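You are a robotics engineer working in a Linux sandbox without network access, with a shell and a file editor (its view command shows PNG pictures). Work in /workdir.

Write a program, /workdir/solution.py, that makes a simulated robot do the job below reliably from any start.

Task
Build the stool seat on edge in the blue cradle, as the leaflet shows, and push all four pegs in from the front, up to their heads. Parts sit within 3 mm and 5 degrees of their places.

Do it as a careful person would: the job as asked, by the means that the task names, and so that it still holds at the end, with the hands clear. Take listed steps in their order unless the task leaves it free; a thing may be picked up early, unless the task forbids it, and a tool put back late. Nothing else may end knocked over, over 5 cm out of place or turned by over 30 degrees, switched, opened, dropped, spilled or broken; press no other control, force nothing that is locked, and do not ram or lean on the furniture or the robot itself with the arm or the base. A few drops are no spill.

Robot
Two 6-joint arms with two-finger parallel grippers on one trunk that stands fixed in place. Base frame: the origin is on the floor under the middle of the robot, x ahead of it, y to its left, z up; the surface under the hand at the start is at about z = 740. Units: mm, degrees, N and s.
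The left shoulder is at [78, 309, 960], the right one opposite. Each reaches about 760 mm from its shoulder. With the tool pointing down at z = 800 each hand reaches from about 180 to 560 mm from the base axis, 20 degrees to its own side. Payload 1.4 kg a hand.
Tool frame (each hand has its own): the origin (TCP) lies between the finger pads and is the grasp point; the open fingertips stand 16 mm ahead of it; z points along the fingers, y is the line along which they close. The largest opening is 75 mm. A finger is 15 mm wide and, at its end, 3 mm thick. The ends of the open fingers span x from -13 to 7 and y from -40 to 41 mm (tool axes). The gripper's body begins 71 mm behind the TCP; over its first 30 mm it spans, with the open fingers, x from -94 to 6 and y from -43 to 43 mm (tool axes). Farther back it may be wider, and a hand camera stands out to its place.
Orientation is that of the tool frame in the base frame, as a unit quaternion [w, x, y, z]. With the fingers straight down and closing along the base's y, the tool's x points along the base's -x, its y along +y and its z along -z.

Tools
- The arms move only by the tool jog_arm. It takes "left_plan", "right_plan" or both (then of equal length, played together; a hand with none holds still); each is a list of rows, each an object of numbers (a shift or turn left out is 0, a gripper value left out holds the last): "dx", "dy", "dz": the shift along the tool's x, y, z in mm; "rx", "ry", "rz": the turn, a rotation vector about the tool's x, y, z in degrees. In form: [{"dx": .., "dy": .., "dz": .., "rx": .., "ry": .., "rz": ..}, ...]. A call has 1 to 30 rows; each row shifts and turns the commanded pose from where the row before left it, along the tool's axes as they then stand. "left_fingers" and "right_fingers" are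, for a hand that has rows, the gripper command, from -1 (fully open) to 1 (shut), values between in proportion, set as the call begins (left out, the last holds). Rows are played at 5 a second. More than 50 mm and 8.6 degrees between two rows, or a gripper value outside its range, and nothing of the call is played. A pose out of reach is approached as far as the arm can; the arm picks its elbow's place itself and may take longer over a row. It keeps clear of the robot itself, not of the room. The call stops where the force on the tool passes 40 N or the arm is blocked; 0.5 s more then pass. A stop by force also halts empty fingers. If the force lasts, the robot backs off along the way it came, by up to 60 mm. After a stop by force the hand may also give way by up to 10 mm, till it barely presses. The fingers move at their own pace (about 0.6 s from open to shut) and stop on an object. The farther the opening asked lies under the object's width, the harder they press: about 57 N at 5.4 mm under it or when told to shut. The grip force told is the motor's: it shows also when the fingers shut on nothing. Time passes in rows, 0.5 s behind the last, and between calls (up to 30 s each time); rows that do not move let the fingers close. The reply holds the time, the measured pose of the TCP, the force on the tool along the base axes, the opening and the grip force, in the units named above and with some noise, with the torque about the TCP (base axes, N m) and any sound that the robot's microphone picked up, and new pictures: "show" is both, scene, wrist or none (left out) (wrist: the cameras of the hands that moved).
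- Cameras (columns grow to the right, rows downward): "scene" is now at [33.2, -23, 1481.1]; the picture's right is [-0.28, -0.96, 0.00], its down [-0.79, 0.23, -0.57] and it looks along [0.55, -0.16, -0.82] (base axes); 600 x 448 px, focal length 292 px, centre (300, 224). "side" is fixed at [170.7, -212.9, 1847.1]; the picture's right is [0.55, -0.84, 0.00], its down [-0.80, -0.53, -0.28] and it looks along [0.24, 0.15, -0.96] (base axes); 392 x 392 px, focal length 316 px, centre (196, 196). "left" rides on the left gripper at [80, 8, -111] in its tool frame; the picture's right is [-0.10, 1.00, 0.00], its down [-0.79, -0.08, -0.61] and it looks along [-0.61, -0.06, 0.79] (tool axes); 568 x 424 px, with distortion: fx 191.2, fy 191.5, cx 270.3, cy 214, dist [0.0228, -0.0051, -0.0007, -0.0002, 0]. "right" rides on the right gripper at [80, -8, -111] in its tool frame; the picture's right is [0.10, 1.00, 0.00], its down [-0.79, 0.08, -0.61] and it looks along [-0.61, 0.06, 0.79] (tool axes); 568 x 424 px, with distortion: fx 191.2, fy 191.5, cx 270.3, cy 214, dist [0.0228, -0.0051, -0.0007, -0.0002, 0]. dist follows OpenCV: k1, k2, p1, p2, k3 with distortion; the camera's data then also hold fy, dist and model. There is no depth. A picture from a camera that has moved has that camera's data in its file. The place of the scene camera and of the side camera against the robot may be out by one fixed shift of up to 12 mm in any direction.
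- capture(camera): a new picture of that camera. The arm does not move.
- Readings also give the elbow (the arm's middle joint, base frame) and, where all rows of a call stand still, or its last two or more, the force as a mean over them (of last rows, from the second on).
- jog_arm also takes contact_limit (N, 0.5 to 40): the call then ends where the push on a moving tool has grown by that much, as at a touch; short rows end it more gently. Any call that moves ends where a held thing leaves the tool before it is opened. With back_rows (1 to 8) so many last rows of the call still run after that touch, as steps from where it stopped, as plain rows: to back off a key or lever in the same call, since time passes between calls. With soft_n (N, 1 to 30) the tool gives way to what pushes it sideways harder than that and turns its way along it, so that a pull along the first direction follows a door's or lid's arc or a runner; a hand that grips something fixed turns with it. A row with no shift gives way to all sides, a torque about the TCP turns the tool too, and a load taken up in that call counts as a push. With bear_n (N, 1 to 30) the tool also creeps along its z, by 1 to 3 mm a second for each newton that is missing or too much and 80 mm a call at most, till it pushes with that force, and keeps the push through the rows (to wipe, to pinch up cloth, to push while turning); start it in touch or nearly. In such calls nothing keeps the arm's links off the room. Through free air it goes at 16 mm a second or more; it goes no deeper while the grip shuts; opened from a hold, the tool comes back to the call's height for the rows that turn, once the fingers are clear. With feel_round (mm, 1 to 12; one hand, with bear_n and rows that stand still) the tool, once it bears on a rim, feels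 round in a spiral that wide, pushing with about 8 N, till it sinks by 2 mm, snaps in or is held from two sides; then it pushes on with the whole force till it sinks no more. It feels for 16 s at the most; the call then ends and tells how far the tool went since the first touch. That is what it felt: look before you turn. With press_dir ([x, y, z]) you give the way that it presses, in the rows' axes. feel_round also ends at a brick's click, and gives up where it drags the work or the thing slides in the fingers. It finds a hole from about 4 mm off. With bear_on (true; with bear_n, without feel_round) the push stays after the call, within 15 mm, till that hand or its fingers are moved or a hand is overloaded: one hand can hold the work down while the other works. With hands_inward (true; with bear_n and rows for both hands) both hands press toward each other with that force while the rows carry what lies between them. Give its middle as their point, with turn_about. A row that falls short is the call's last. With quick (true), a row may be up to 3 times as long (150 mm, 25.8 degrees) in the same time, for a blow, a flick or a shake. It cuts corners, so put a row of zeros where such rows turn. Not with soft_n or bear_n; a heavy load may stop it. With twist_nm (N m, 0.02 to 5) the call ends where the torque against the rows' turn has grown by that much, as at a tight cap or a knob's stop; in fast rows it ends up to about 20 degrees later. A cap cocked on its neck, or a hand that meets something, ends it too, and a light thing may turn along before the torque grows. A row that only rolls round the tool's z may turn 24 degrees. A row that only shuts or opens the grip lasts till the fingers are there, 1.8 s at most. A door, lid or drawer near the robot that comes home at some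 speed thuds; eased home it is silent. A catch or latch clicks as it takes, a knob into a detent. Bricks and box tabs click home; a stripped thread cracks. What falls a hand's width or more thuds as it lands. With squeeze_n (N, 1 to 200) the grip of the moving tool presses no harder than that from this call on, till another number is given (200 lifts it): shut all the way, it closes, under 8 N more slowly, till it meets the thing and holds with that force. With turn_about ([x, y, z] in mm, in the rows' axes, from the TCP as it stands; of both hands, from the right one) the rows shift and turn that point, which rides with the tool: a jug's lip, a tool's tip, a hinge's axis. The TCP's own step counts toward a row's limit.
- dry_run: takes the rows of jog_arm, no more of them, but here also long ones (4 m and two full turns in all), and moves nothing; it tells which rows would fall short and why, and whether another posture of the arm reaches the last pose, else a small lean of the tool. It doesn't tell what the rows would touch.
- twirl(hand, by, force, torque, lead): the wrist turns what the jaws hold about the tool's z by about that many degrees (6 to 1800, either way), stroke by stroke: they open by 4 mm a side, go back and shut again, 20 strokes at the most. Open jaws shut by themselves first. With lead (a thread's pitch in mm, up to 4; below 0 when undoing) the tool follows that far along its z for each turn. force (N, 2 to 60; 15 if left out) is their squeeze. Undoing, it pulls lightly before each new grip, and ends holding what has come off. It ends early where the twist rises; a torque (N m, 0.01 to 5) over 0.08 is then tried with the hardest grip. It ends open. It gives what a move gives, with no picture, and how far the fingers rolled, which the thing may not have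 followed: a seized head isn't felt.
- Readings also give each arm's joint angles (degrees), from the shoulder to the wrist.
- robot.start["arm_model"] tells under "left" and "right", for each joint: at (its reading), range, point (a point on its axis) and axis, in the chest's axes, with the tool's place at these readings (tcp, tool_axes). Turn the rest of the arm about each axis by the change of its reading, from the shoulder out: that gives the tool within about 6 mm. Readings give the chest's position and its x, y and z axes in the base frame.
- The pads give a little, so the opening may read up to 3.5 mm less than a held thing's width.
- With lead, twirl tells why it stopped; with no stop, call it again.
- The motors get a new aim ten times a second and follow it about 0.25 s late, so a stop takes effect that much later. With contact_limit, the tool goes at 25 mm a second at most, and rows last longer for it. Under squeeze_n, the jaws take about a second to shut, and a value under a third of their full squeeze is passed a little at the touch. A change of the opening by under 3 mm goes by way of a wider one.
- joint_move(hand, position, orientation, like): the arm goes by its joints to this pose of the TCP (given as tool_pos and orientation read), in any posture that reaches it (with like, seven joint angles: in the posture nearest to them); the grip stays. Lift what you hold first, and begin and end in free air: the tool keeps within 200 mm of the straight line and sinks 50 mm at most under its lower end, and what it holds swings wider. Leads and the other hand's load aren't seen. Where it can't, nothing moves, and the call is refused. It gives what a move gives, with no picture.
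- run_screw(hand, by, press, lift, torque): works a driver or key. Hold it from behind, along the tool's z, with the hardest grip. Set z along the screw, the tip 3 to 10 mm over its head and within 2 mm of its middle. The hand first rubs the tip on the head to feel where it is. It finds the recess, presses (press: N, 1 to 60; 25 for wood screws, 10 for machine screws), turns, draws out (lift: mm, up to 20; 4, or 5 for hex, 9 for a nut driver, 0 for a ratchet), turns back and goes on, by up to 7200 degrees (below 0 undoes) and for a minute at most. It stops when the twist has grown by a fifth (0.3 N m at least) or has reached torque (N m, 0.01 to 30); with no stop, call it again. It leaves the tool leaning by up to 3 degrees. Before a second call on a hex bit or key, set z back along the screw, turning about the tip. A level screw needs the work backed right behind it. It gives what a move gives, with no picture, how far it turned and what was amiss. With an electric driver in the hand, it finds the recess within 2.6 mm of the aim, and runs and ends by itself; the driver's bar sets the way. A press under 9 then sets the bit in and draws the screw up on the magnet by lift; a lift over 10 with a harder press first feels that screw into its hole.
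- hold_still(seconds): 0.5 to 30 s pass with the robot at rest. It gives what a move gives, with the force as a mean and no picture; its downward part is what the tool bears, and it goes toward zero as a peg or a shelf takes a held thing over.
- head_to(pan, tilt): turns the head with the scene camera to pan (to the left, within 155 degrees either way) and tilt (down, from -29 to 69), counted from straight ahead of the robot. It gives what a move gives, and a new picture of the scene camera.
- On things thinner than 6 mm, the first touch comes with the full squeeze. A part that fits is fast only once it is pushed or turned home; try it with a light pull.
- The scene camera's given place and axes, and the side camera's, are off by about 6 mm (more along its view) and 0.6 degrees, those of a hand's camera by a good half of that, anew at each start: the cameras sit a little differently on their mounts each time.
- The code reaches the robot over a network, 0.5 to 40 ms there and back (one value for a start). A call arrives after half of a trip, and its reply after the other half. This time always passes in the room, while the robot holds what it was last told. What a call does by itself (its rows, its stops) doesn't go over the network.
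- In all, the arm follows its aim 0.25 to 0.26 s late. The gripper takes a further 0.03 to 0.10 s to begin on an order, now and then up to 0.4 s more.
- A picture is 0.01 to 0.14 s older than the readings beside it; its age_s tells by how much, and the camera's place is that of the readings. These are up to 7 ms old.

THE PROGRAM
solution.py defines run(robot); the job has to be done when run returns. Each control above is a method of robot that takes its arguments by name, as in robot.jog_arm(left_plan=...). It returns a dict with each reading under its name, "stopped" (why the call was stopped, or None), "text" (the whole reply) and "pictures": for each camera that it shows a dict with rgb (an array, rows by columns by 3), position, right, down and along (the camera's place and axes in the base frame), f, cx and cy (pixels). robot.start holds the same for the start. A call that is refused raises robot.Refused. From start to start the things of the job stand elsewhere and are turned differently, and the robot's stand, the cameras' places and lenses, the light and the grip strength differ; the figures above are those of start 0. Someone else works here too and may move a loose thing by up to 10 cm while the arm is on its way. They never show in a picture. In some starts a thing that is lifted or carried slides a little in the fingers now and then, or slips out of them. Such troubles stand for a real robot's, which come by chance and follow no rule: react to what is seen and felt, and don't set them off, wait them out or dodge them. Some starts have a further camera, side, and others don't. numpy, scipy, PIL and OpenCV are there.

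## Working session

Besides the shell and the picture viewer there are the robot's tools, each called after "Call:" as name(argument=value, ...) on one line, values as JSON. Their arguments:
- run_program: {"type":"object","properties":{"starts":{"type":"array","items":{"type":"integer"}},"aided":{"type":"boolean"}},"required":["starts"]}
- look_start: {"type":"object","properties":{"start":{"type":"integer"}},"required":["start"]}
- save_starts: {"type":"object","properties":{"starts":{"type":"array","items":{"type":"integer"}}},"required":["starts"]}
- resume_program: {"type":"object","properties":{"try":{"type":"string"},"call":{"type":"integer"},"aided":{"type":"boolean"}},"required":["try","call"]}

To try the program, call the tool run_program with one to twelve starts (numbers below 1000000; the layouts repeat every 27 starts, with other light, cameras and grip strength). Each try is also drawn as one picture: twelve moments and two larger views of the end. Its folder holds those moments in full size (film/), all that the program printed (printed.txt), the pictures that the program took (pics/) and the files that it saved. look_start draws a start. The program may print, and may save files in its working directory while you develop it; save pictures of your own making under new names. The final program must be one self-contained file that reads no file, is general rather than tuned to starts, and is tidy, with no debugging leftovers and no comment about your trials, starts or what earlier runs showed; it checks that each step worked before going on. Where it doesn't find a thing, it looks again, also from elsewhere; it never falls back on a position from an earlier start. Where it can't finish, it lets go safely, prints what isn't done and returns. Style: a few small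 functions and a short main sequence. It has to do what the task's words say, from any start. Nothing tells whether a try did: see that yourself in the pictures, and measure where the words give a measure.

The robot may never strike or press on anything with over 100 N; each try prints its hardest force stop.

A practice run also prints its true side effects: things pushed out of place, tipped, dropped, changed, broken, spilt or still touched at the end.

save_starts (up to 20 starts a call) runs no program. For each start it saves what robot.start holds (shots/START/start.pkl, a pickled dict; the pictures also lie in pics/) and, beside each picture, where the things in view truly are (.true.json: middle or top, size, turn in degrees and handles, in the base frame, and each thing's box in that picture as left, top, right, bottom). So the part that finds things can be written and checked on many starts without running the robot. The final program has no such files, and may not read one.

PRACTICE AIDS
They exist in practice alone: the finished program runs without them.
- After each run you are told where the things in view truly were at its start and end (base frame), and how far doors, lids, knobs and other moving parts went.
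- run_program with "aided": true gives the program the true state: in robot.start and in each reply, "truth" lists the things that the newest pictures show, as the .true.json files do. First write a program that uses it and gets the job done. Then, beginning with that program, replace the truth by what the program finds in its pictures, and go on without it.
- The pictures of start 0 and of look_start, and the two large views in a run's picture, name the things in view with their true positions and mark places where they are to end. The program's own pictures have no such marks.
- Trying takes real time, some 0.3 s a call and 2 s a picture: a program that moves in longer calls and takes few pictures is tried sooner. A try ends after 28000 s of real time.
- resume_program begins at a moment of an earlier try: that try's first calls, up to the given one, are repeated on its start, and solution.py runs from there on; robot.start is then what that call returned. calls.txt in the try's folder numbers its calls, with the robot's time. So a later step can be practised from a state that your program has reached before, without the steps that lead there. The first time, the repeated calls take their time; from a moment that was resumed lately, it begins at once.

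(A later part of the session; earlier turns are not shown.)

```bash
cd /workdir && cat src/d_arm.py
```

```text
# ---------------------------------------------------------------- the arms

OPEN, EMPTY = 75, 2.5  # the widest opening, and one that is narrower than any part
DRAG = np.array([.47, 1.4, 1.08, 1.3, 1.05, .87])  # how far each joint trails its aim, to begin with
SPRINGS = np.array([40, 40, 40, 5, 5, 5])  # the joints' stiffness in N m per radian
UNSURE = .6  # the share of a surprise that is put down to the motors' aim, while that is poorly known
RUN_UP = .8  # a joint stops repeatably only after this much travel in one direction
RUN_INS = 18, 12, 7  # and the tool only after a run; the longest one within reach is taken

# An arm's errors: per joint an offset, a backlash, a sag and a passing error; a shift of its base;
# a twist of its tool.
OFFSET, BACKLASH, SAG, PASSING, BASE, TOOL = (slice(a, b) for a, b in
                                              ((0, 6), (6, 12), (12, 18), (18, 24), (24, 27), (27, 33)))
ERROR_SIZES = np.r_[[1.5, 2, 2, 2.5, 2, 3], [.25] * 6, [.7] * 6, [.1, .12, .12, .25, .25, .25], [8] * 3, [1] * 3, [.4] * 3]


def finger_points():
    points = []
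    for z in (16, 11, 5, -2, -10, -20, -31, -43, -55, -68):
        x0, x1, thick = (np.interp(-z, -FINGER_SECTIONS[:, 0], column) for column in FINGER_SECTIONS.T[1:])
        points += [(x, y, z) for x in np.linspace(x0, x1, int((x1 - x0) / 11) + 2) for y in (0, thick)]
    return np.array(points)


# The hand as balls (x, y, z, radius): palm, motor and the camera's rod.
FINGER_POINTS = finger_points()
HAND_BALLS = np.array([(x, y, -86, 18) for x in (-80, -56, -32, -8) for y in (-30, -10, 10, 30)]
                      + [(-44, 0, -120, 35), (-44, 0, -155, 30), (10, 0, -130, 10), (35, 0, -130, 10), (60, 0, -125, 10)])
# The robot's own body as boxes: pedestal, plate, a margin before it, the head's pole and the arms' feet.
TRUNK = np.array([[(-200, -205, 0), (158, 205, 808)], [(-200, -425, 808), (156, 425, 882)],
                  [(0, -425, 835), (168, 425, 862)], [(-200, -90, 882), (55, 90, 1600)],
                  [(0, 240, 882), (120, 360, 1000)], [(0, -360, 882), (120, -240, 1000)]])
BERTH = 38  # the robot does not take a hand's camera nearer to its pedestal and plate


def hand_bodies(T, width):
    return [(PALM, T), *((finger, T @ shift(y=s * width / 2)) for s, finger in zip(SIDES, FINGERS))]


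def with_radius(points, radius):
    return np.c_[points, np.full(len(points), radius)]


def eased(path):
    """The path without its first point, and slowing down at its end."""
    path = list(path)
    for k in range(2):
        if np.abs(path[-1] - path[-2]).max() > .6:
            path.insert(-1, .3 * path[-2] + .7 * path[-1])
    return path[1:]


class Arm:
    """One arm. Joint angles q and poses are true ones, as far as its errors have been learned."""

    def __init__(self, robot, name):
        self.robot, self.name = robot, name
        start, model = robot.start, robot.start['arm_model'][name]
        chest = pose(start['chest position'], Rotation.from_matrix(np.transpose(start['chest axes'])).as_matrix())
        self.used = np.diff(model['range'])[:, 0] > 0
        self.zero, self.limits, pivots, axes = (np.array(model[key])[self.used] for key in ('at', 'range', 'point', 'axis'))
        self.pivots, self.axes = apply(chest, pivots), axes @ chest[:3, :3].T / norm(axes, axis=1)[:, None]
        self.screws = np.zeros((6, 4, 4))
        self.screws[:, :3, :3] = np.cross(np.eye(3), self.axes[:, None])
        self.screws[:, :3, 3] = np.cross(self.pivots, self.axes)
        self.rest = chest @ pose(model['tcp'], Rotation.from_matrix(np.transpose(model['tool_axes'])).as_matrix())
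        self.errors, self.cov = np.zeros(len(ERROR_SIZES)), np.diag(ERROR_SIZES ** 2)
        self.side, self.bias, self.drag = np.zeros(6), np.zeros(6), DRAG.copy()
        self.read(start)
        self.aim, self.unsure = self.reading.copy(), UNSURE
        self.mount = inv(self.chain(self.reading)[0]) @ View(start['pictures'][name]).T
        self.held, self.grip, self.grip_cov = None, EYE, None  # the part in the hand, and its pose in the tool's axes
        self.way_out = None  # the shift that takes the hand clear of what it works on

    def chain(self, q):
        """The tool's pose, the joints' pivots, and the tool's twist (own axes) per degree of each joint."""
        angles = np.radians(q - self.zero)[:, None, None]
        turns = EYE + np.sin(angles) * self.screws + (1 - np.cos(angles)) * (self.screws @ self.screws)
        links = np.array(list(itertools.accumulate(turns, np.matmul)))
        T = links[-1] @ self.rest
        pivots = (links[:, :3, :3] @ self.pivots[..., None])[..., 0] + links[:, :3, 3]
        axes = (links[:, :3, :3] @ self.axes[..., None])[..., 0] @ T[:3, :3]
        return T, pivots, np.hstack([np.radians(np.cross(axes, (T[:3, 3] - pivots) @ T[:3, :3])), axes]).T

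    def invert(self, goal, q):
        """The joint angles nearest to q for that pose of the bare chain, and by how much they miss it."""
        scale = np.array([1, 1, 1, 3, 3, 3])
        for _ in range(25):
            T, _, J = self.chain(q)
            step = inv(T) @ goal
            miss = np.r_[step[:3, 3], np.degrees(cv2.Rodrigues(step[:3, :3])[0][:, 0])] * scale
            J = J * scale[:, None]
            change = solve(J.T @ J + .01 * np.eye(6), J.T @ miss)
            before, q = q, np.clip(q + change / max(1, np.abs(change).max() / 25), *self.limits.T)
            if np.abs(q - before).max() < 1e-3:
                break
        return q, norm(miss)

    def read(self, reply):
        w, *xyz = reply[self.name + '_orientation']
        T = pose(reply[self.name + '_tool_pos'], Rotation.from_quat([*xyz, w]).as_matrix())
        rounded = np.array(reply[self.name + '_joint angles'])[self.used]
        rough, _, J = self.chain(rounded)
        self.reading = rounded + solve(J.T @ J + 10 * np.eye(6), J.T @ untwist(inv(rough) @ T))
        self.width = reply[self.name + '_width']

    def burden(self, q):
        """A measure of the hand's weight on each joint."""
        T, _, J = self.chain(q)
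        return T[2, :3] @ (J[:3] + np.radians(np.cross(J[3:].T, [-40, 0, -90])).T) / 5

    def error_terms(self, q):
        """The matrix that turns the error parameters into errors of the joint angles."""
        return np.hstack([np.eye(6), np.diag(self.side), np.diag(self.burden(q)), np.eye(6), np.zeros((6, 9))])

    def lead(self, q):
        """How far the motors must aim beyond where the joints are to stop; the shoulder drags more under a load."""
        burden = self.burden(q)
        return self.side * self.drag * np.r_[1, .2 + .64 * abs(burden[1]), np.ones(4)] + .14 * burden + self.bias

    @property
    def q(self):
        return self.reading + self.error_terms(self.reading) @ self.errors

    def place(self, q):
        return shift(*self.errors[BASE]) @ self.chain(q)[0] @ twist(self.errors[TOOL])

    @property
    def T(self):
        return self.place(self.q)

    def reach(self, T, near=None):
        """The joint angles for a pose of the tool, or None where it is out of reach."""
        goal = shift(*-self.errors[BASE]) @ T @ inv(twist(self.errors[TOOL]))
        if near is None:
            wrist, rest = (apply(P, (-44, 0, -170)) - self.pivots[0] for P in (goal, self.rest))
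            swing = np.degrees(np.arctan2(wrist[1], wrist[0]) - np.arctan2(rest[1], rest[0]))
            near = np.r_[self.zero[0] + swing * self.axes[0, 2], 20, 80, 20, 90, 0]
        q, miss = self.invert(goal, near)
        return q if miss < .3 and self.leeway(q) > 0 else None

    def leeway(self, q):
        """How far the joints are from their ends, from a stretched elbow and from a wrist right over the shoulder."""
        reading, radius = q - self.errors[OFFSET], norm((self.chain(q)[1][3] - self.pivots[0])[:2])
        return min(*reading - self.limits[:, 0] - 2.5, *self.limits[:, 1] - reading - 2.5, q[1] + 25, 2 * q[2] - 34, radius / 4 - 25)

    def sensitivity(self):
        """The tool's twist per unit of each error parameter."""
        T, _, J = self.chain(self.q)
        H = J @ self.error_terms(self.reading)
        H[:3, BASE], H[:, TOOL] = T[:3, :3].T, np.eye(6)
        return H

    def doubt(self):
        H = self.sensitivity()
        return H @ self.cov @ H.T

    def calibrate(self, fit):
        """Takes in a fit of fixed things that was made in the tool's frame with self.doubt()."""
        doubt = self.doubt()
        gain = self.cov @ self.sensitivity().T @ inv(doubt)
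        self.errors += gain @ untwist(inv(twist(fit.twist)))
        self.cov -= gain @ (doubt - fit.cov) @ gain.T

    def forget(self, share):
        """Lets the passing errors fade by that share, and the offsets drift a little."""
        keep = np.ones(len(self.errors))
        keep[PASSING] = 1 - share
        self.errors *= keep
        self.cov = self.cov * keep * keep[:, None] + np.diag((1 - keep ** 2) * ERROR_SIZES ** 2)
        self.cov[OFFSET, OFFSET] += .02 * share ** 2 * np.eye(6)

    def hand_balls(self, width, T, fine=False):
        """The hand at pose T as balls (x, y, z, radius)."""
        points = np.vstack([(FINGER_POINTS + (0, width / 2, 0)) * (1, s, 1) for s in SIDES])
        fingers = with_radius(points, 0) if fine else with_radius(points[::5], 6)
        balls = np.vstack([fingers, HAND_BALLS, [*self.mount[:3, 3] + (3, 0, -6), 20]])
        return np.c_[apply(T, balls[:, :3]), balls[:, 3]]

    def balls(self, q, width=None, load=True, fine=False):
        """The arm from the elbow on, its hand and its load as balls."""
        T, pivots = self.place(q), self.chain(q)[1] + self.errors[BASE]
        balls = [self.hand_balls(self.width if width is None else width, T, fine),
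                 with_radius(np.vstack([np.linspace(pivots[2], pivots[3], 6), pivots[4]]), 48)]
        if load and self.held:
            balls.append(with_radius(apply(T @ self.grip, self.held.shape.points[::5 if fine else 20]), 0))
        return np.vstack(balls)

    def shy(self, aim):
        """The aim, shifted ahead where its lead would take the camera too near the robot's body."""
        T = self.chain(aim)[0]
        lens = apply(T, self.mount[:3, 3])
        aside = norm((lens - lens.clip(TRUNK[:2, 0], TRUNK[:2, 1]))[:, 1:], axis=1)
        lack = max(TRUNK[:2, 1, 0][aside < BERTH] + np.sqrt(BERTH ** 2 - aside[aside < BERTH] ** 2) - lens[0], default=0)
        return self.invert(shift(x=lack) @ T, aim)[0] if 0 < lack < BERTH else aim

    def play(self, aims, **options):
        """Sends the motors through these joint aims."""
        path = [self.aim]
        for aim in np.clip(aims, *(self.limits + (.5, -.5)).T):
            step = untwist(inv(self.chain(path[-1])[0]) @ self.chain(aim)[0])
            path += list(np.linspace(path[-1], aim, int(max(norm(step[:3]) / 45, norm(step[3:]) / 7.5)) + 2)[1:])
        for first in range(0, len(path) - 1, 30):
            piece = path[first:first + 31]
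            steps = [untwist(inv(self.chain(a)[0]) @ self.chain(b)[0]) for a, b in zip(piece, piece[1:])]
            rows = [dict(zip(('dx', 'dy', 'dz', 'rx', 'ry', 'rz'), step.tolist())) for step in steps]
            reply = self.robot.jog_arm(**{self.name + '_plan': rows}, **options)
            self.read(reply)
            self.aim = piece[-1]
            short = any('out of reach' in key for key in reply)
            self.unsure = UNSURE if short or reply['stopped'] else self.unsure
            if reply['stopped'] or any('out of reach' in key for key in reply): log(reply['text'], self.aim, self.reading)  #dbg
            if reply['stopped'] or short and (np.abs(self.aim - self.reading) > DRAG + 3).any():
                self.aim, self.bias, self.side = self.reading.copy(), np.zeros(6), np.zeros(6)
                raise Setback(f"the {self.name} arm stopped: {reply['stopped'] or 'out of reach'}")
        if self.held and self.width < EMPTY:
            raise Setback(f'the {self.name} hand has lost its part')

    def follow(self, path, free=True):
        """Moves through true joint angles, leading each joint by its drag. In free air that is learned."""
        aims, last, run = [], self.q, np.zeros(6)
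        path = eased([last, *path])
        for q in path:
            side = np.where(np.abs(q - last) > .05, np.sign(q - last), self.side)
            run = np.where(side == self.side, run, 0) + np.abs(q - last)
            self.side, last = side, q
            aims.append(self.shy(q - self.error_terms(q) @ self.errors + self.lead(q)))
        travel = np.abs(path[-1] - self.q).max()
        self.play(aims + aims[-1:])
        jlog(self, path, run, free)  #dbg
        if free:
            surprise = (self.aim - self.reading - self.lead(path[-1])) * (run > .6)
            self.drag = np.clip(self.drag + .2 * surprise.clip(-1, 1) * self.side, .6 * DRAG, 1.4 * DRAG)
            if travel > 8:  # nothing was touched, so the motors' aim is not quite where it was thought to be
                self.aim, self.bias = self.aim - self.unsure * (surprise + self.bias), .25 * surprise.clip(-1, 1)
                self.unsure = max(.2, self.unsure / (1 + self.unsure))
            else:
                self.bias = np.clip(self.bias + .3 * surprise, -.6, .6)
        self.forget(min(1, (.15 if free else .6) + travel / 20))

    def line(self, goal, step=12):
        """The joint path that takes the tool straight to the goal."""
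        start, path = self.T, [self.q]
        change = untwist(inv(start) @ goal)
        count = int(max(norm(change[:3]) / step, norm(change[3:]) / 4)) + 1
        for k in range(count):
            path.append(self.reach(start @ twist(change * (k + 1) / count), path[-1]))
            if path[-1] is None:
                raise Setback(f'the {self.name} hand does not reach far enough')
        return path[1:]

    def leave(self):
        """Takes the hand out of what it works on, as far as it reaches with the elbow still bent. Tells if that is clear."""
        offset, self.way_out = self.way_out, None
        for share, bend in ((1, 35), (.8, 30), (.6, 0), (.4, 0)) if offset is not None else ():
            goal = shift(*share * offset) @ self.T
            q = self.reach(goal, self.q)
            if q is not None and q[2] > bend:
                self.follow(self.line(goal, 4), free=False)
                return share > .7
        return offset is None

    def settle(self, goal, way, beyond=0):
        """Runs along the way to the goal, each joint with a run-up; and without a halt so far beyond, where it may touch."""
        run = next((run for run in RUN_INS if self.reach(shift(*-run * way) @ goal, self.q) is not None), RUN_INS[-1])
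        start = self.line(shift(*-run * way) @ goal)
        end = self.reach(goal, start[-1])
        if end is None:
            raise Setback(f'the {self.name} hand does not reach far enough')
        step = end - start[-1]
        side = np.where((np.abs(step) > .2) | (self.side == 0), np.copysign(1, step), self.side)
        run_up = np.linspace(end - side * np.maximum(np.abs(step), RUN_UP), end, 6)
        onward = np.linspace(end, end + step * (step * side > 0) * beyond / run, beyond // 3 + 1)[1:]
        self.follow([*start[:-1], run_up[0], *run_up, *onward], free=not beyond)

    def advance(self, goal):
        """Goes on to a goal close by, perhaps in contact, without turning a joint back by a mere trifle."""
        path = self.line(goal, 2.5)
        step = path[-1] - self.q
        self.follow(np.where((step * self.side < 0) & (np.abs(step) < .3), self.q, path), free=False)

    def shove(self, force, point):
        """Presses briefly with a force at a point, leading each joint as far as its spring needs for that."""
        J, force = self.chain(self.q)[2], force @ self.T[:3, :3]
        torques = force @ np.degrees(J[:3]) + np.cross(apply(inv(self.T), point), force) @ J[3:]
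        lead = np.degrees(torques / 1000 / SPRINGS)
        self.play([self.aim + share * lead for share in (.3, .6, 1, 1, .6, .3, 0, 0)])
        self.forget(.8)

    def relax(self):
        """Takes the strain out of the joints, so that the hand does not jump when it lets go."""
        self.side = np.zeros(6)
        self.play([self.reading + self.lead(self.q)] * 2)

    def fingers(self, width):
        self.play([self.aim] * 4, **{self.name + '_fingers': float(np.clip(1 - 2 * width / OPEN, -1, 1))})
```

```bash
cd /workdir && cat src/e_bench.py src/f_finding.py
```

```text
# ---------------------------------------------------------------- the stool

class Joint:
    """Where a part goes in the cradle, what it goes into and which way, and its leading points.

    The stages tell how far the part has yet to go when these points enter, when it is caught by
    the joint, when the hand may let go of it, and when it counts as home.
    """

    def __init__(self, name, shape, place, hosts, axis, tips, stages):
        self.name, self.shape, self.T, self.hosts = name, shape, shift(*place), hosts
        self.axis, self.tips = np.array(axis, float), np.array(tips, float)
        self.depth, self.caught, self.enough, self.home = stages


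RAIL_TIPS = [(0, -PITCH - 15, -15), (0, PITCH + 15, -15)]
SLAT_TIPS = [(0, -15, -109), (0, 15, -109)]
BOTTOM = Joint('bottom rail', RAIL, (0, 0, 48.5), [], -UP, RAIL_TIPS, (27, 5, 2, 2))
SLATS = [Joint(f'{name} slat', SLAT, (0, y, 143.5), [BOTTOM], -UP, SLAT_TIPS, (29, 27.8, 14, 3))
         for name, y in (('left', PITCH), ('middle', 0), ('right', -PITCH))]
TOP = Joint('top rail', RAIL, (0, 0, 238.5), SLATS, -UP, RAIL_TIPS, (29, 27.8, 14, 2))
PEGS = [Joint(f'{name} peg of the {hosts[0].name}', PEG, hosts[0].T[:3, 3] + (-11.3, y, 0), hosts, (1, 0, 0),
              [(22.5, 0, 0)], (23.2, 15, 8, 1.8))
        for hosts in ([TOP, *SLATS], [BOTTOM]) for name, y in (('left', PITCH), ('right', -PITCH))]
JOINTS = [BOTTOM, *SLATS, TOP, *PEGS]


# ---------------------------------------------------------------- what stands on the bench

BOARD = 9  # the parts boards' height over the table
# Boxes behind the cradle: the foot and the top of the leaning leaflet, and the wall.
BACKDROP = [[(175, -230, 0), (900, 230, 110)], [(220, -230, 0), (900, 230, 290)], [(340, -2000, 0), (900, 2000, 2000)]]


class Part:
    """A thing with its pose T in the world, and the covariance of that pose along the world's axes."""

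    def __init__(self, shape, T, cov=None):
        self.shape, self.T, self.cov = shape, T, cov


class Bench:
    """The robot and all that is known of its workplace."""

    def __init__(self, robot):
        self.robot = robot
        self.arms = [Arm(robot, name) for name in ('left', 'right')]
        self.cradle, self.loose, self.sockets = None, [], []
        self.built = {}  # for each joint that holds its part: how far that still has to go in
        self.surveyed, self.setbacks = False, 0
        self.sway = EYE  # how the work has moved in the cradle

    def other(self, arm):
        return self.arms[arm is self.arms[0]]

    def seat(self, joint):
        return self.sway @ self.cradle.T @ joint.T

    def way(self, joint):
        return self.seat(joint)[:3, :3] @ joint.axis

    def offset(self, joint, T):
        """How far a part at T still has to go in, and how far its leading points are off to the side."""
        off = apply(inv(self.seat(joint)) @ T, joint.tips) - joint.tips
        togo = -off @ joint.axis
        return togo.max(), np.abs(off + togo[:, None] * joint.axis).max()

    def bodies(self, things):
        return [(thing.shape, self.seat(thing) if thing in JOINTS else thing.T) for thing in things]

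    def standing(self, *but):
        """The bodies of all things that stand on the bench."""
        return self.bodies(thing for thing in [self.cradle, *self.built, *self.loose, *self.sockets] if thing not in but)

    def loads(self):
        return [(arm.held.shape, arm.T @ arm.grip) for arm in self.arms if arm.held]

    def needs(self, shape):
        return any(joint.shape is shape and joint not in self.built for joint in JOINTS)

    def missing(self, shape):
        """How many parts of a shape are not accounted for."""
        known = [*self.built, *self.loose, *(arm.held for arm in self.arms if arm.held)]
        return sum(joint.shape is shape for joint in JOINTS) - sum(thing.shape is shape for thing in known)

    def hands(self):
        return [body for arm in self.arms for body in hand_bodies(arm.T, arm.width)]

    def fit(self, view, things, frame, cov):
        """Fits some of the things, moved as one, to a view; from many starts if they may be far off."""
        starts = [0, *RNG.normal(size=(min(80, int(np.trace(cov[:3, :3]) / 15)), 6))] if self.cradle in things else [0]
        bodies, others = self.bodies(things), self.standing(*things) + self.loads()
        fit = max((Fit(view, bodies, frame, cov, others, start=start) for start in starts), key=lambda fit: fit.quality)
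        note(view, 'fixed' if self.cradle in things else 'near', fit, [(s, fit.move @ T) for s, T in self.bodies(things)], self.standing(*things) + self.loads())  #dbg
        return fit

    def view(self, arm, steady=True):
        """A new picture from a hand's camera. The arm is calibrated on the cradle, and on the work if that is steady."""
        reply = self.robot.jog_arm(**{arm.name + '_plan': [{}]}, show='wrist')
        arm.read(reply)
        view = View(reply['pictures'][arm.name])
        view.arm = arm  #dbg
        view.T, view.blockers = arm.T @ arm.mount, self.hands()
        fixed = [self.cradle, *(joint for joint, togo in self.built.items() if steady and togo <= joint.home)]
        fit = self.fit(view, fixed, arm.T, arm.doubt())
        if fit.weight > 40 and fit.quality > (.5 if arm.errors.any() else .73):
            arm.calibrate(fit)
        elif fit.weight > 500 and arm.errors.any():
            self.check_cradle(view, fixed)
        view.T, view.blockers = arm.T @ arm.mount, self.hands()
        return view

    def check_cradle(self, view, fixed):
        """Where the cradle does not show as expected, looks whether it has been pushed or taken elsewhere."""
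        fit = self.fit(view, fixed, self.cradle.T, spread(12, 12, 1.5, .3, .5, 4))
        x, y, _, _, _, yaw = fit.twist * (fit.quality > .55)
        if fit.quality < .4 or norm((x, y, 2.5 * yaw)) > 4:
            self.cradle.T = self.cradle.T @ shift(x, y) @ turn(z=yaw)
            for arm in self.arms:
                arm.cov[BASE, BASE] += 16 * np.eye(3)
            raise Setback('the cradle has been moved')

    def refit(self, view, part):
        """Updates a part's pose from a view, if it shows there about where it is expected."""
        others = self.standing(part) + self.loads()
        fit = PartFit(view, part.shape, part.T, shift(*part.T[:3, 3]), part.cov + spread(1, .4), others)
        note(view, 'part', fit, [(part.shape, fit.raw)], others)  #dbg
        if fit.found:
            part.T, part.cov = fit.T, fit.cov
        return fit.found


class Room:
    """The obstacles for one arm at one moment."""

    def __init__(self, bench, arm, more=(), floor=BOARD, but=(), alone=False, slack=0):
        self.arm, self.cradle = arm, bench.cradle.T
        blocks = [(T, bounds) for shape, T in [*bench.standing(*but), *more] for bounds in shape.bounds]
        blocks += [(self.cradle, bounds) for bounds in [[(-2000, -2000, -500), (2000, 2000, floor)], *BACKDROP]]
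        blocks += [(shift(*arm.errors[BASE]), bounds) for bounds in TRUNK]
        self.frames = np.array([inv(T @ shift(*np.mean(bounds, 0))) for T, bounds in blocks])
        self.halves = np.array([np.ptp(bounds, axis=0) / 2 - slack for _, bounds in blocks])
        other = bench.other(arm)
        self.balls = None if alone else other.balls(other.q, load=other.held not in but)

    def gap(self, balls):
        """The least distance of the balls from the things."""
        local = np.abs(self.frames[:, :3, :3] @ balls[:, :3].T + self.frames[:, :3, 3:]) - self.halves[..., None]
        return (norm(local.clip(0), axis=1) + local.max(1).clip(None, 0) - balls[:, 3]).min()

    def clearance(self, q, width=None, load=True):
        gap = self.gap(self.arm.balls(q, width, load, fine=True))
        if self.balls is None:
            return gap
        balls = self.arm.balls(q, width, load)
        apart = norm(balls[:, None, :3] - self.balls[:, :3], axis=2) - balls[:, 3:] - self.balls[:, 3]
        return min(gap, apart.min() - 10)

    def steps(self, a, b, length):
        ends = [self.arm.place(q)[:3, 3] for q in (a, (a + b) / 2, b)]
        count = int(max(norm(np.diff(ends, axis=0), axis=1).sum() / length, np.abs(b - a).max() * 6 / length)) + 1
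        return np.linspace(a, b, count + 1)[1:]

    def route(self, goal):
        """A free joint path to the goal, with a wide margin if there is room for that."""
        for margin in (25, 8):
            corners = self.detour(self.arm.q, goal, margin)
            if corners:
                return np.vstack([self.steps(a, b, 35) for a, b in zip(corners, corners[1:])])
        raise Setback(f'no free way for the {self.arm.name} hand')

    def detour(self, start, goal, margin):
        """The corners of a joint path that is tighter than the margin only near its ends, or None."""
        ends = [(self.arm.place(q)[:3, 3], self.clearance(q) - 2) for q in (start, goal)]

        def free(a, b):
            for q in RNG.permutation(self.steps(a, b, 18)):
                here = self.arm.place(q)[:3, 3]
                if self.clearance(q) < min(margin, *(gap + margin / 125 * norm(here - end) for end, gap in ends)):
                    return False
            return True

        if free(start, goal):
            return [start, goal]
        trees = [[[start]], [[goal]]]
        for attempt in range(600):
            via = start + (goal - start) * RNG.random()
            if attempt % 3:
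                via += RNG.normal(size=6) * min(40, 8 + attempt / 4) - (0, 8, 0, 0, 0, 0)
            else:  # the hand drawn back and raised
                via = self.arm.reach(shift(z=RNG.uniform(0, 80)) @ self.arm.place(via) @ shift(z=-RNG.uniform(0, 80)), via)
            if via is None or self.arm.leeway(via) < 0 or self.clearance(via) < margin:
                continue
            legs = [next((path + [via] for path in tree[:1] + sorted(tree[1:], key=lambda p: norm(p[-1] - via))[:2]
                          if free(path[-1], via)), None) for tree in trees]
            if all(legs):
                return legs[0] + legs[1][-2::-1]
            for tree, leg in zip(trees, legs):
                tree += [leg] if leg else []
        return None


def travel(bench, arm, goal):
    """Takes the tool to a pose, round all obstacles."""
    q = arm.reach(goal)
    if q is None:
        raise Setback(f'the {arm.name} hand does not reach far enough')
    arm.follow(Room(bench, arm).route(q))


# ---------------------------------------------------------------- finding things

TABLE = 740
# Each kind of part: what is seen of it at rest, and its pose over the surface.
RESTS = [(SLAT, STORED_SLAT, shift(z=110)), (SLAT, SLAT, shift(z=7) @ turn(y=90)),
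         (RAIL, RAIL, shift(z=15)), (RAIL, RAIL, shift(z=12) @ turn(y=90)), (PEG, PEG, shift(z=7))]
# The tint of each thing, and how much that varies with the light.
TINTS = {CRADLE: ((-.1, -.16, -.55), (.16, .16, .6)), RAIL: ((.17, .36, -.35), (.2, .22, .6)),
         SLAT: ((.17, .28, -.48), (.15, .17, .5)), PEG: ((.5, .6, -.95), (.2, .24, .75))}
TINTS[STORED_SLAT] = TINTS[SLAT]


def resemblance(view, shape, pixels, along, weights, inner):
    """How well outlines, lengthwise and crosswise alike, and the tint within them match the picture."""
    way = np.exp(2j * np.angle(along))
    share = .5 + .5 * np.cos(np.angle(way) - np.angle((weights * way).sum(-1, keepdims=True)))
    match = view.frames(pixels) * (view.at(view.grain, pixels) * way.conj()).real
    lengthwise, crosswise = ((w * match).sum(-1) / (w.sum(-1) + 1e-9) for w in (weights * share, weights * (1 - share)))
    tint, width = TINTS[shape]
    off = (((view.at(view.tint, inner) - tint) / width) ** 2).sum(-1)
    return np.sqrt(lengthwise.clip(0) * (crosswise + .1).clip(0) * (view.frames(inner) / (1 + off ** 3)).mean(-1))


def likeness(bench, view, part):
    """How much the view shows the part where it is thought to be, and how much of it should show."""
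    others, inner = bench.standing(part) + bench.loads(), apply(part.T, part.shape.core)
    _, pixels, normals, weights = outline(view, [(part.shape, part.T)], others)
    inner = inner[~hidden(view.T[:3, 3], inner, others + view.blockers)]
    if not len(inner):
        return 0, 1e-3
    score = resemblance(view, part.shape, pixels, normals @ (1j, -1), weights, view.project(inner))
    return score * (len(inner) / len(part.shape.core)) ** .4, weights.sum() + 1e-3


def placed(points, places):
    """The points, laid down at each of some places (x, y, z, turn in radians)."""
    flat = points[..., :2] @ (1, 1j) * np.exp(1j * places[:, 3:]) + places[:, :1] + 1j * places[:, 1:2]
    return np.stack([flat.real, flat.imag, points[..., 2] + places[:, 2:3]], -1)


def guess_places(view, points, steps, levels, count=200000):
    """Places that put one of these level edge points on an edge in the picture."""
    eye, pixels = view.T[:3, 3], np.argwhere(np.abs(view.grain) > .4)[:, ::-1]
    along = np.exp(.5j * np.angle(view.at(view.grain, pixels)))
    i, k, z = RNG.integers(len(pixels), size=count), RNG.integers(len(points), size=count), RNG.choice(levels, count)
    a, b = ((eye[:2] + ray[:, :2] * ((points[k, 2] + z - eye[2]) / ray[:, 2].clip(None, -1e-3))[:, None]) @ (1, 1j)
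            for ray in (view.rays(pixels + step)[i] for step in (0, np.c_[along.real, along.imag])))
    yaw = np.angle((b - a) * RNG.choice(SIDES, count) / (steps[k, :2] @ (1, 1j)))
    flat = a - points[k, :2] @ (1, 1j) * np.exp(1j * yaw)
    return np.c_[flat.real, flat.imag, z, yaw]


def candidates(view, shape, rest, levels, possible):
    """The few poses in which a shape at rest looks most like something in the view."""
    points, steps, faces = apply(rest, shape.points), shape.steps @ rest[:3, :3].T, shape.faces @ inv(rest)

    def rate(places, some):
        eye = placed((view.T[:3, 3] - places[:, :3])[:, None], places * (0, 0, 0, -1))[:, 0]
        facing = (np.einsum('nk,sfk->nsf', eye, faces[some, :, :3]) + faces[some, :, 3] > 0).any(2)
        a, b, inner = (view.project(placed(p, places)) for p in (points[some], (points + steps)[some], apply(rest, shape.core)))
        return resemblance(view, shape, a, (b - a) @ (1, 1j), facing * norm(b - a, axis=2), inner)

    upper = (np.abs(steps[:, 2]) < .01) & (faces[..., 2] > .5).any(1)
    places = guess_places(view, points[upper], steps[upper], levels)
    places = places[possible(places[:, :3])][:40000]
    for samples, jitter in ((60, 4), (150, 2), (300, 0)):
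        some = RNG.choice(len(points), samples)
        scores = np.concatenate([rate(places[i:i + 4000], some) for i in range(0, len(places), 4000)] + [[]])
        places = places[np.argsort(-scores)[:(scores > .1).sum()]]
        places = places[np.sort(np.unique(places // (8, 8, 99, .3), axis=0, return_index=True)[1])][:250]
        places = np.vstack([places, *(places + jitter * RNG.normal(size=places.shape) * (1, 1, 0, 1 / shape.size)
                                      for _ in range(9 * (jitter > 0)))])
    apart = [p for i, p in enumerate(places) if (norm(places[:i, :2] - p[:2], axis=1) > 15).all()]
    return [shift(*p[:3]) @ turn(z=np.degrees(p[3])) @ rest for p in apart[:7]]


def resting(shape):
    """The covariance of the pose of a part that has only been glimpsed at rest."""
    return spread(5, 5, 4, *[1.5 if shape is RAIL else .7] * 2, 1.5 + 120 / shape.size)


class Sighting(Part):
    """Something that might be a loose part of some kind."""

    def __init__(self, kind, shape, T):
        super().__init__(shape, T, resting(shape))
        self.kind, self.fitted = kind, {}

    def support(self, bench, views):
        """Its likeness in the views, best and mean alike, and the part as the most telling view shows it."""
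        for view in views:
            if view not in self.fitted:
                self.fitted[view] = Part(self.shape, self.T, self.cov + spread(2, .5))
                bench.refit(view, self.fitted[view])
        scores, weights = np.transpose([likeness(bench, view, self.fitted[view]) for view in views])
        return (scores.max() + np.average(scores, weights=weights)) / 2, self.fitted[views[np.argmax(scores * weights)]]


def sightings(bench, view):
    """Whatever in a view might be a loose part."""
    def on_bench(points):
        x, y, z = apply(inv(bench.cradle.T), points).T
        over_cradle = (np.abs(x) < 70) & (np.abs(y) < 140)
        return (x > -200) & (x < np.where(np.abs(y) < 230, 170, 240)) & (np.abs(y) < 560) & ((z > BOARD + 5) == over_cradle)

    found = [Sighting(kind, shape, T) for kind, shape, rest in RESTS
             if bench.needs(kind) and (kind is not PEG or view.T[2, 3] < TABLE + 550)
             for T in candidates(view, shape, rest, TABLE + np.array([BOARD, BOARD, 20]), on_bench)]
    if BOTTOM not in bench.built:  # a rail may lie askew in the cradle
        found.append(Sighting(RAIL, RAIL, bench.seat(BOTTOM) @ shift(-2, 0, 4) @ turn(y=15)))
    for sighting in found:
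        bench.refit(view, sighting)
    return [sighting for sighting in found if likeness(bench, view, sighting)[0] > .2]


def take_stock(bench, views):
    """Takes those sightings for the loose parts that all views bear out best, and that don't overlap."""
    bench.sockets = [socket for socket in bench.sockets if all(norm((part.T - socket.T)[:3, 3]) > 25 for part in bench.loose)]
    bench.loose, options = [], []
    for view in views:
        view.sightings = sightings(bench, view) if view.sightings is None else view.sightings
        options += view.sightings
    while True:
        taken = bench.bodies([bench.cradle, *bench.built, *bench.loose])
        options = [option for option in options if bench.missing(option.kind) > 0 and not any(
            shape.holds(apply(inv(T) @ option.T, option.shape.core)).any() for shape, T in taken)]
        best = least((-score - .2 * (option.shape is STORED_SLAT), option, part) for option in options
                     for score, part in [option.support(bench, views)] if score > .31)
        if not best:
            return
        _, option, part = best
        options.remove(option)
        bench.loose.append(Part(option.kind, part.T, part.cov))
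        bench.loose[-1].score = -best[0] - .2 * (part.shape is STORED_SLAT)  #dbg
        if option.shape is STORED_SLAT:
            bench.sockets.append(Part(SOCKET, part.T))
```

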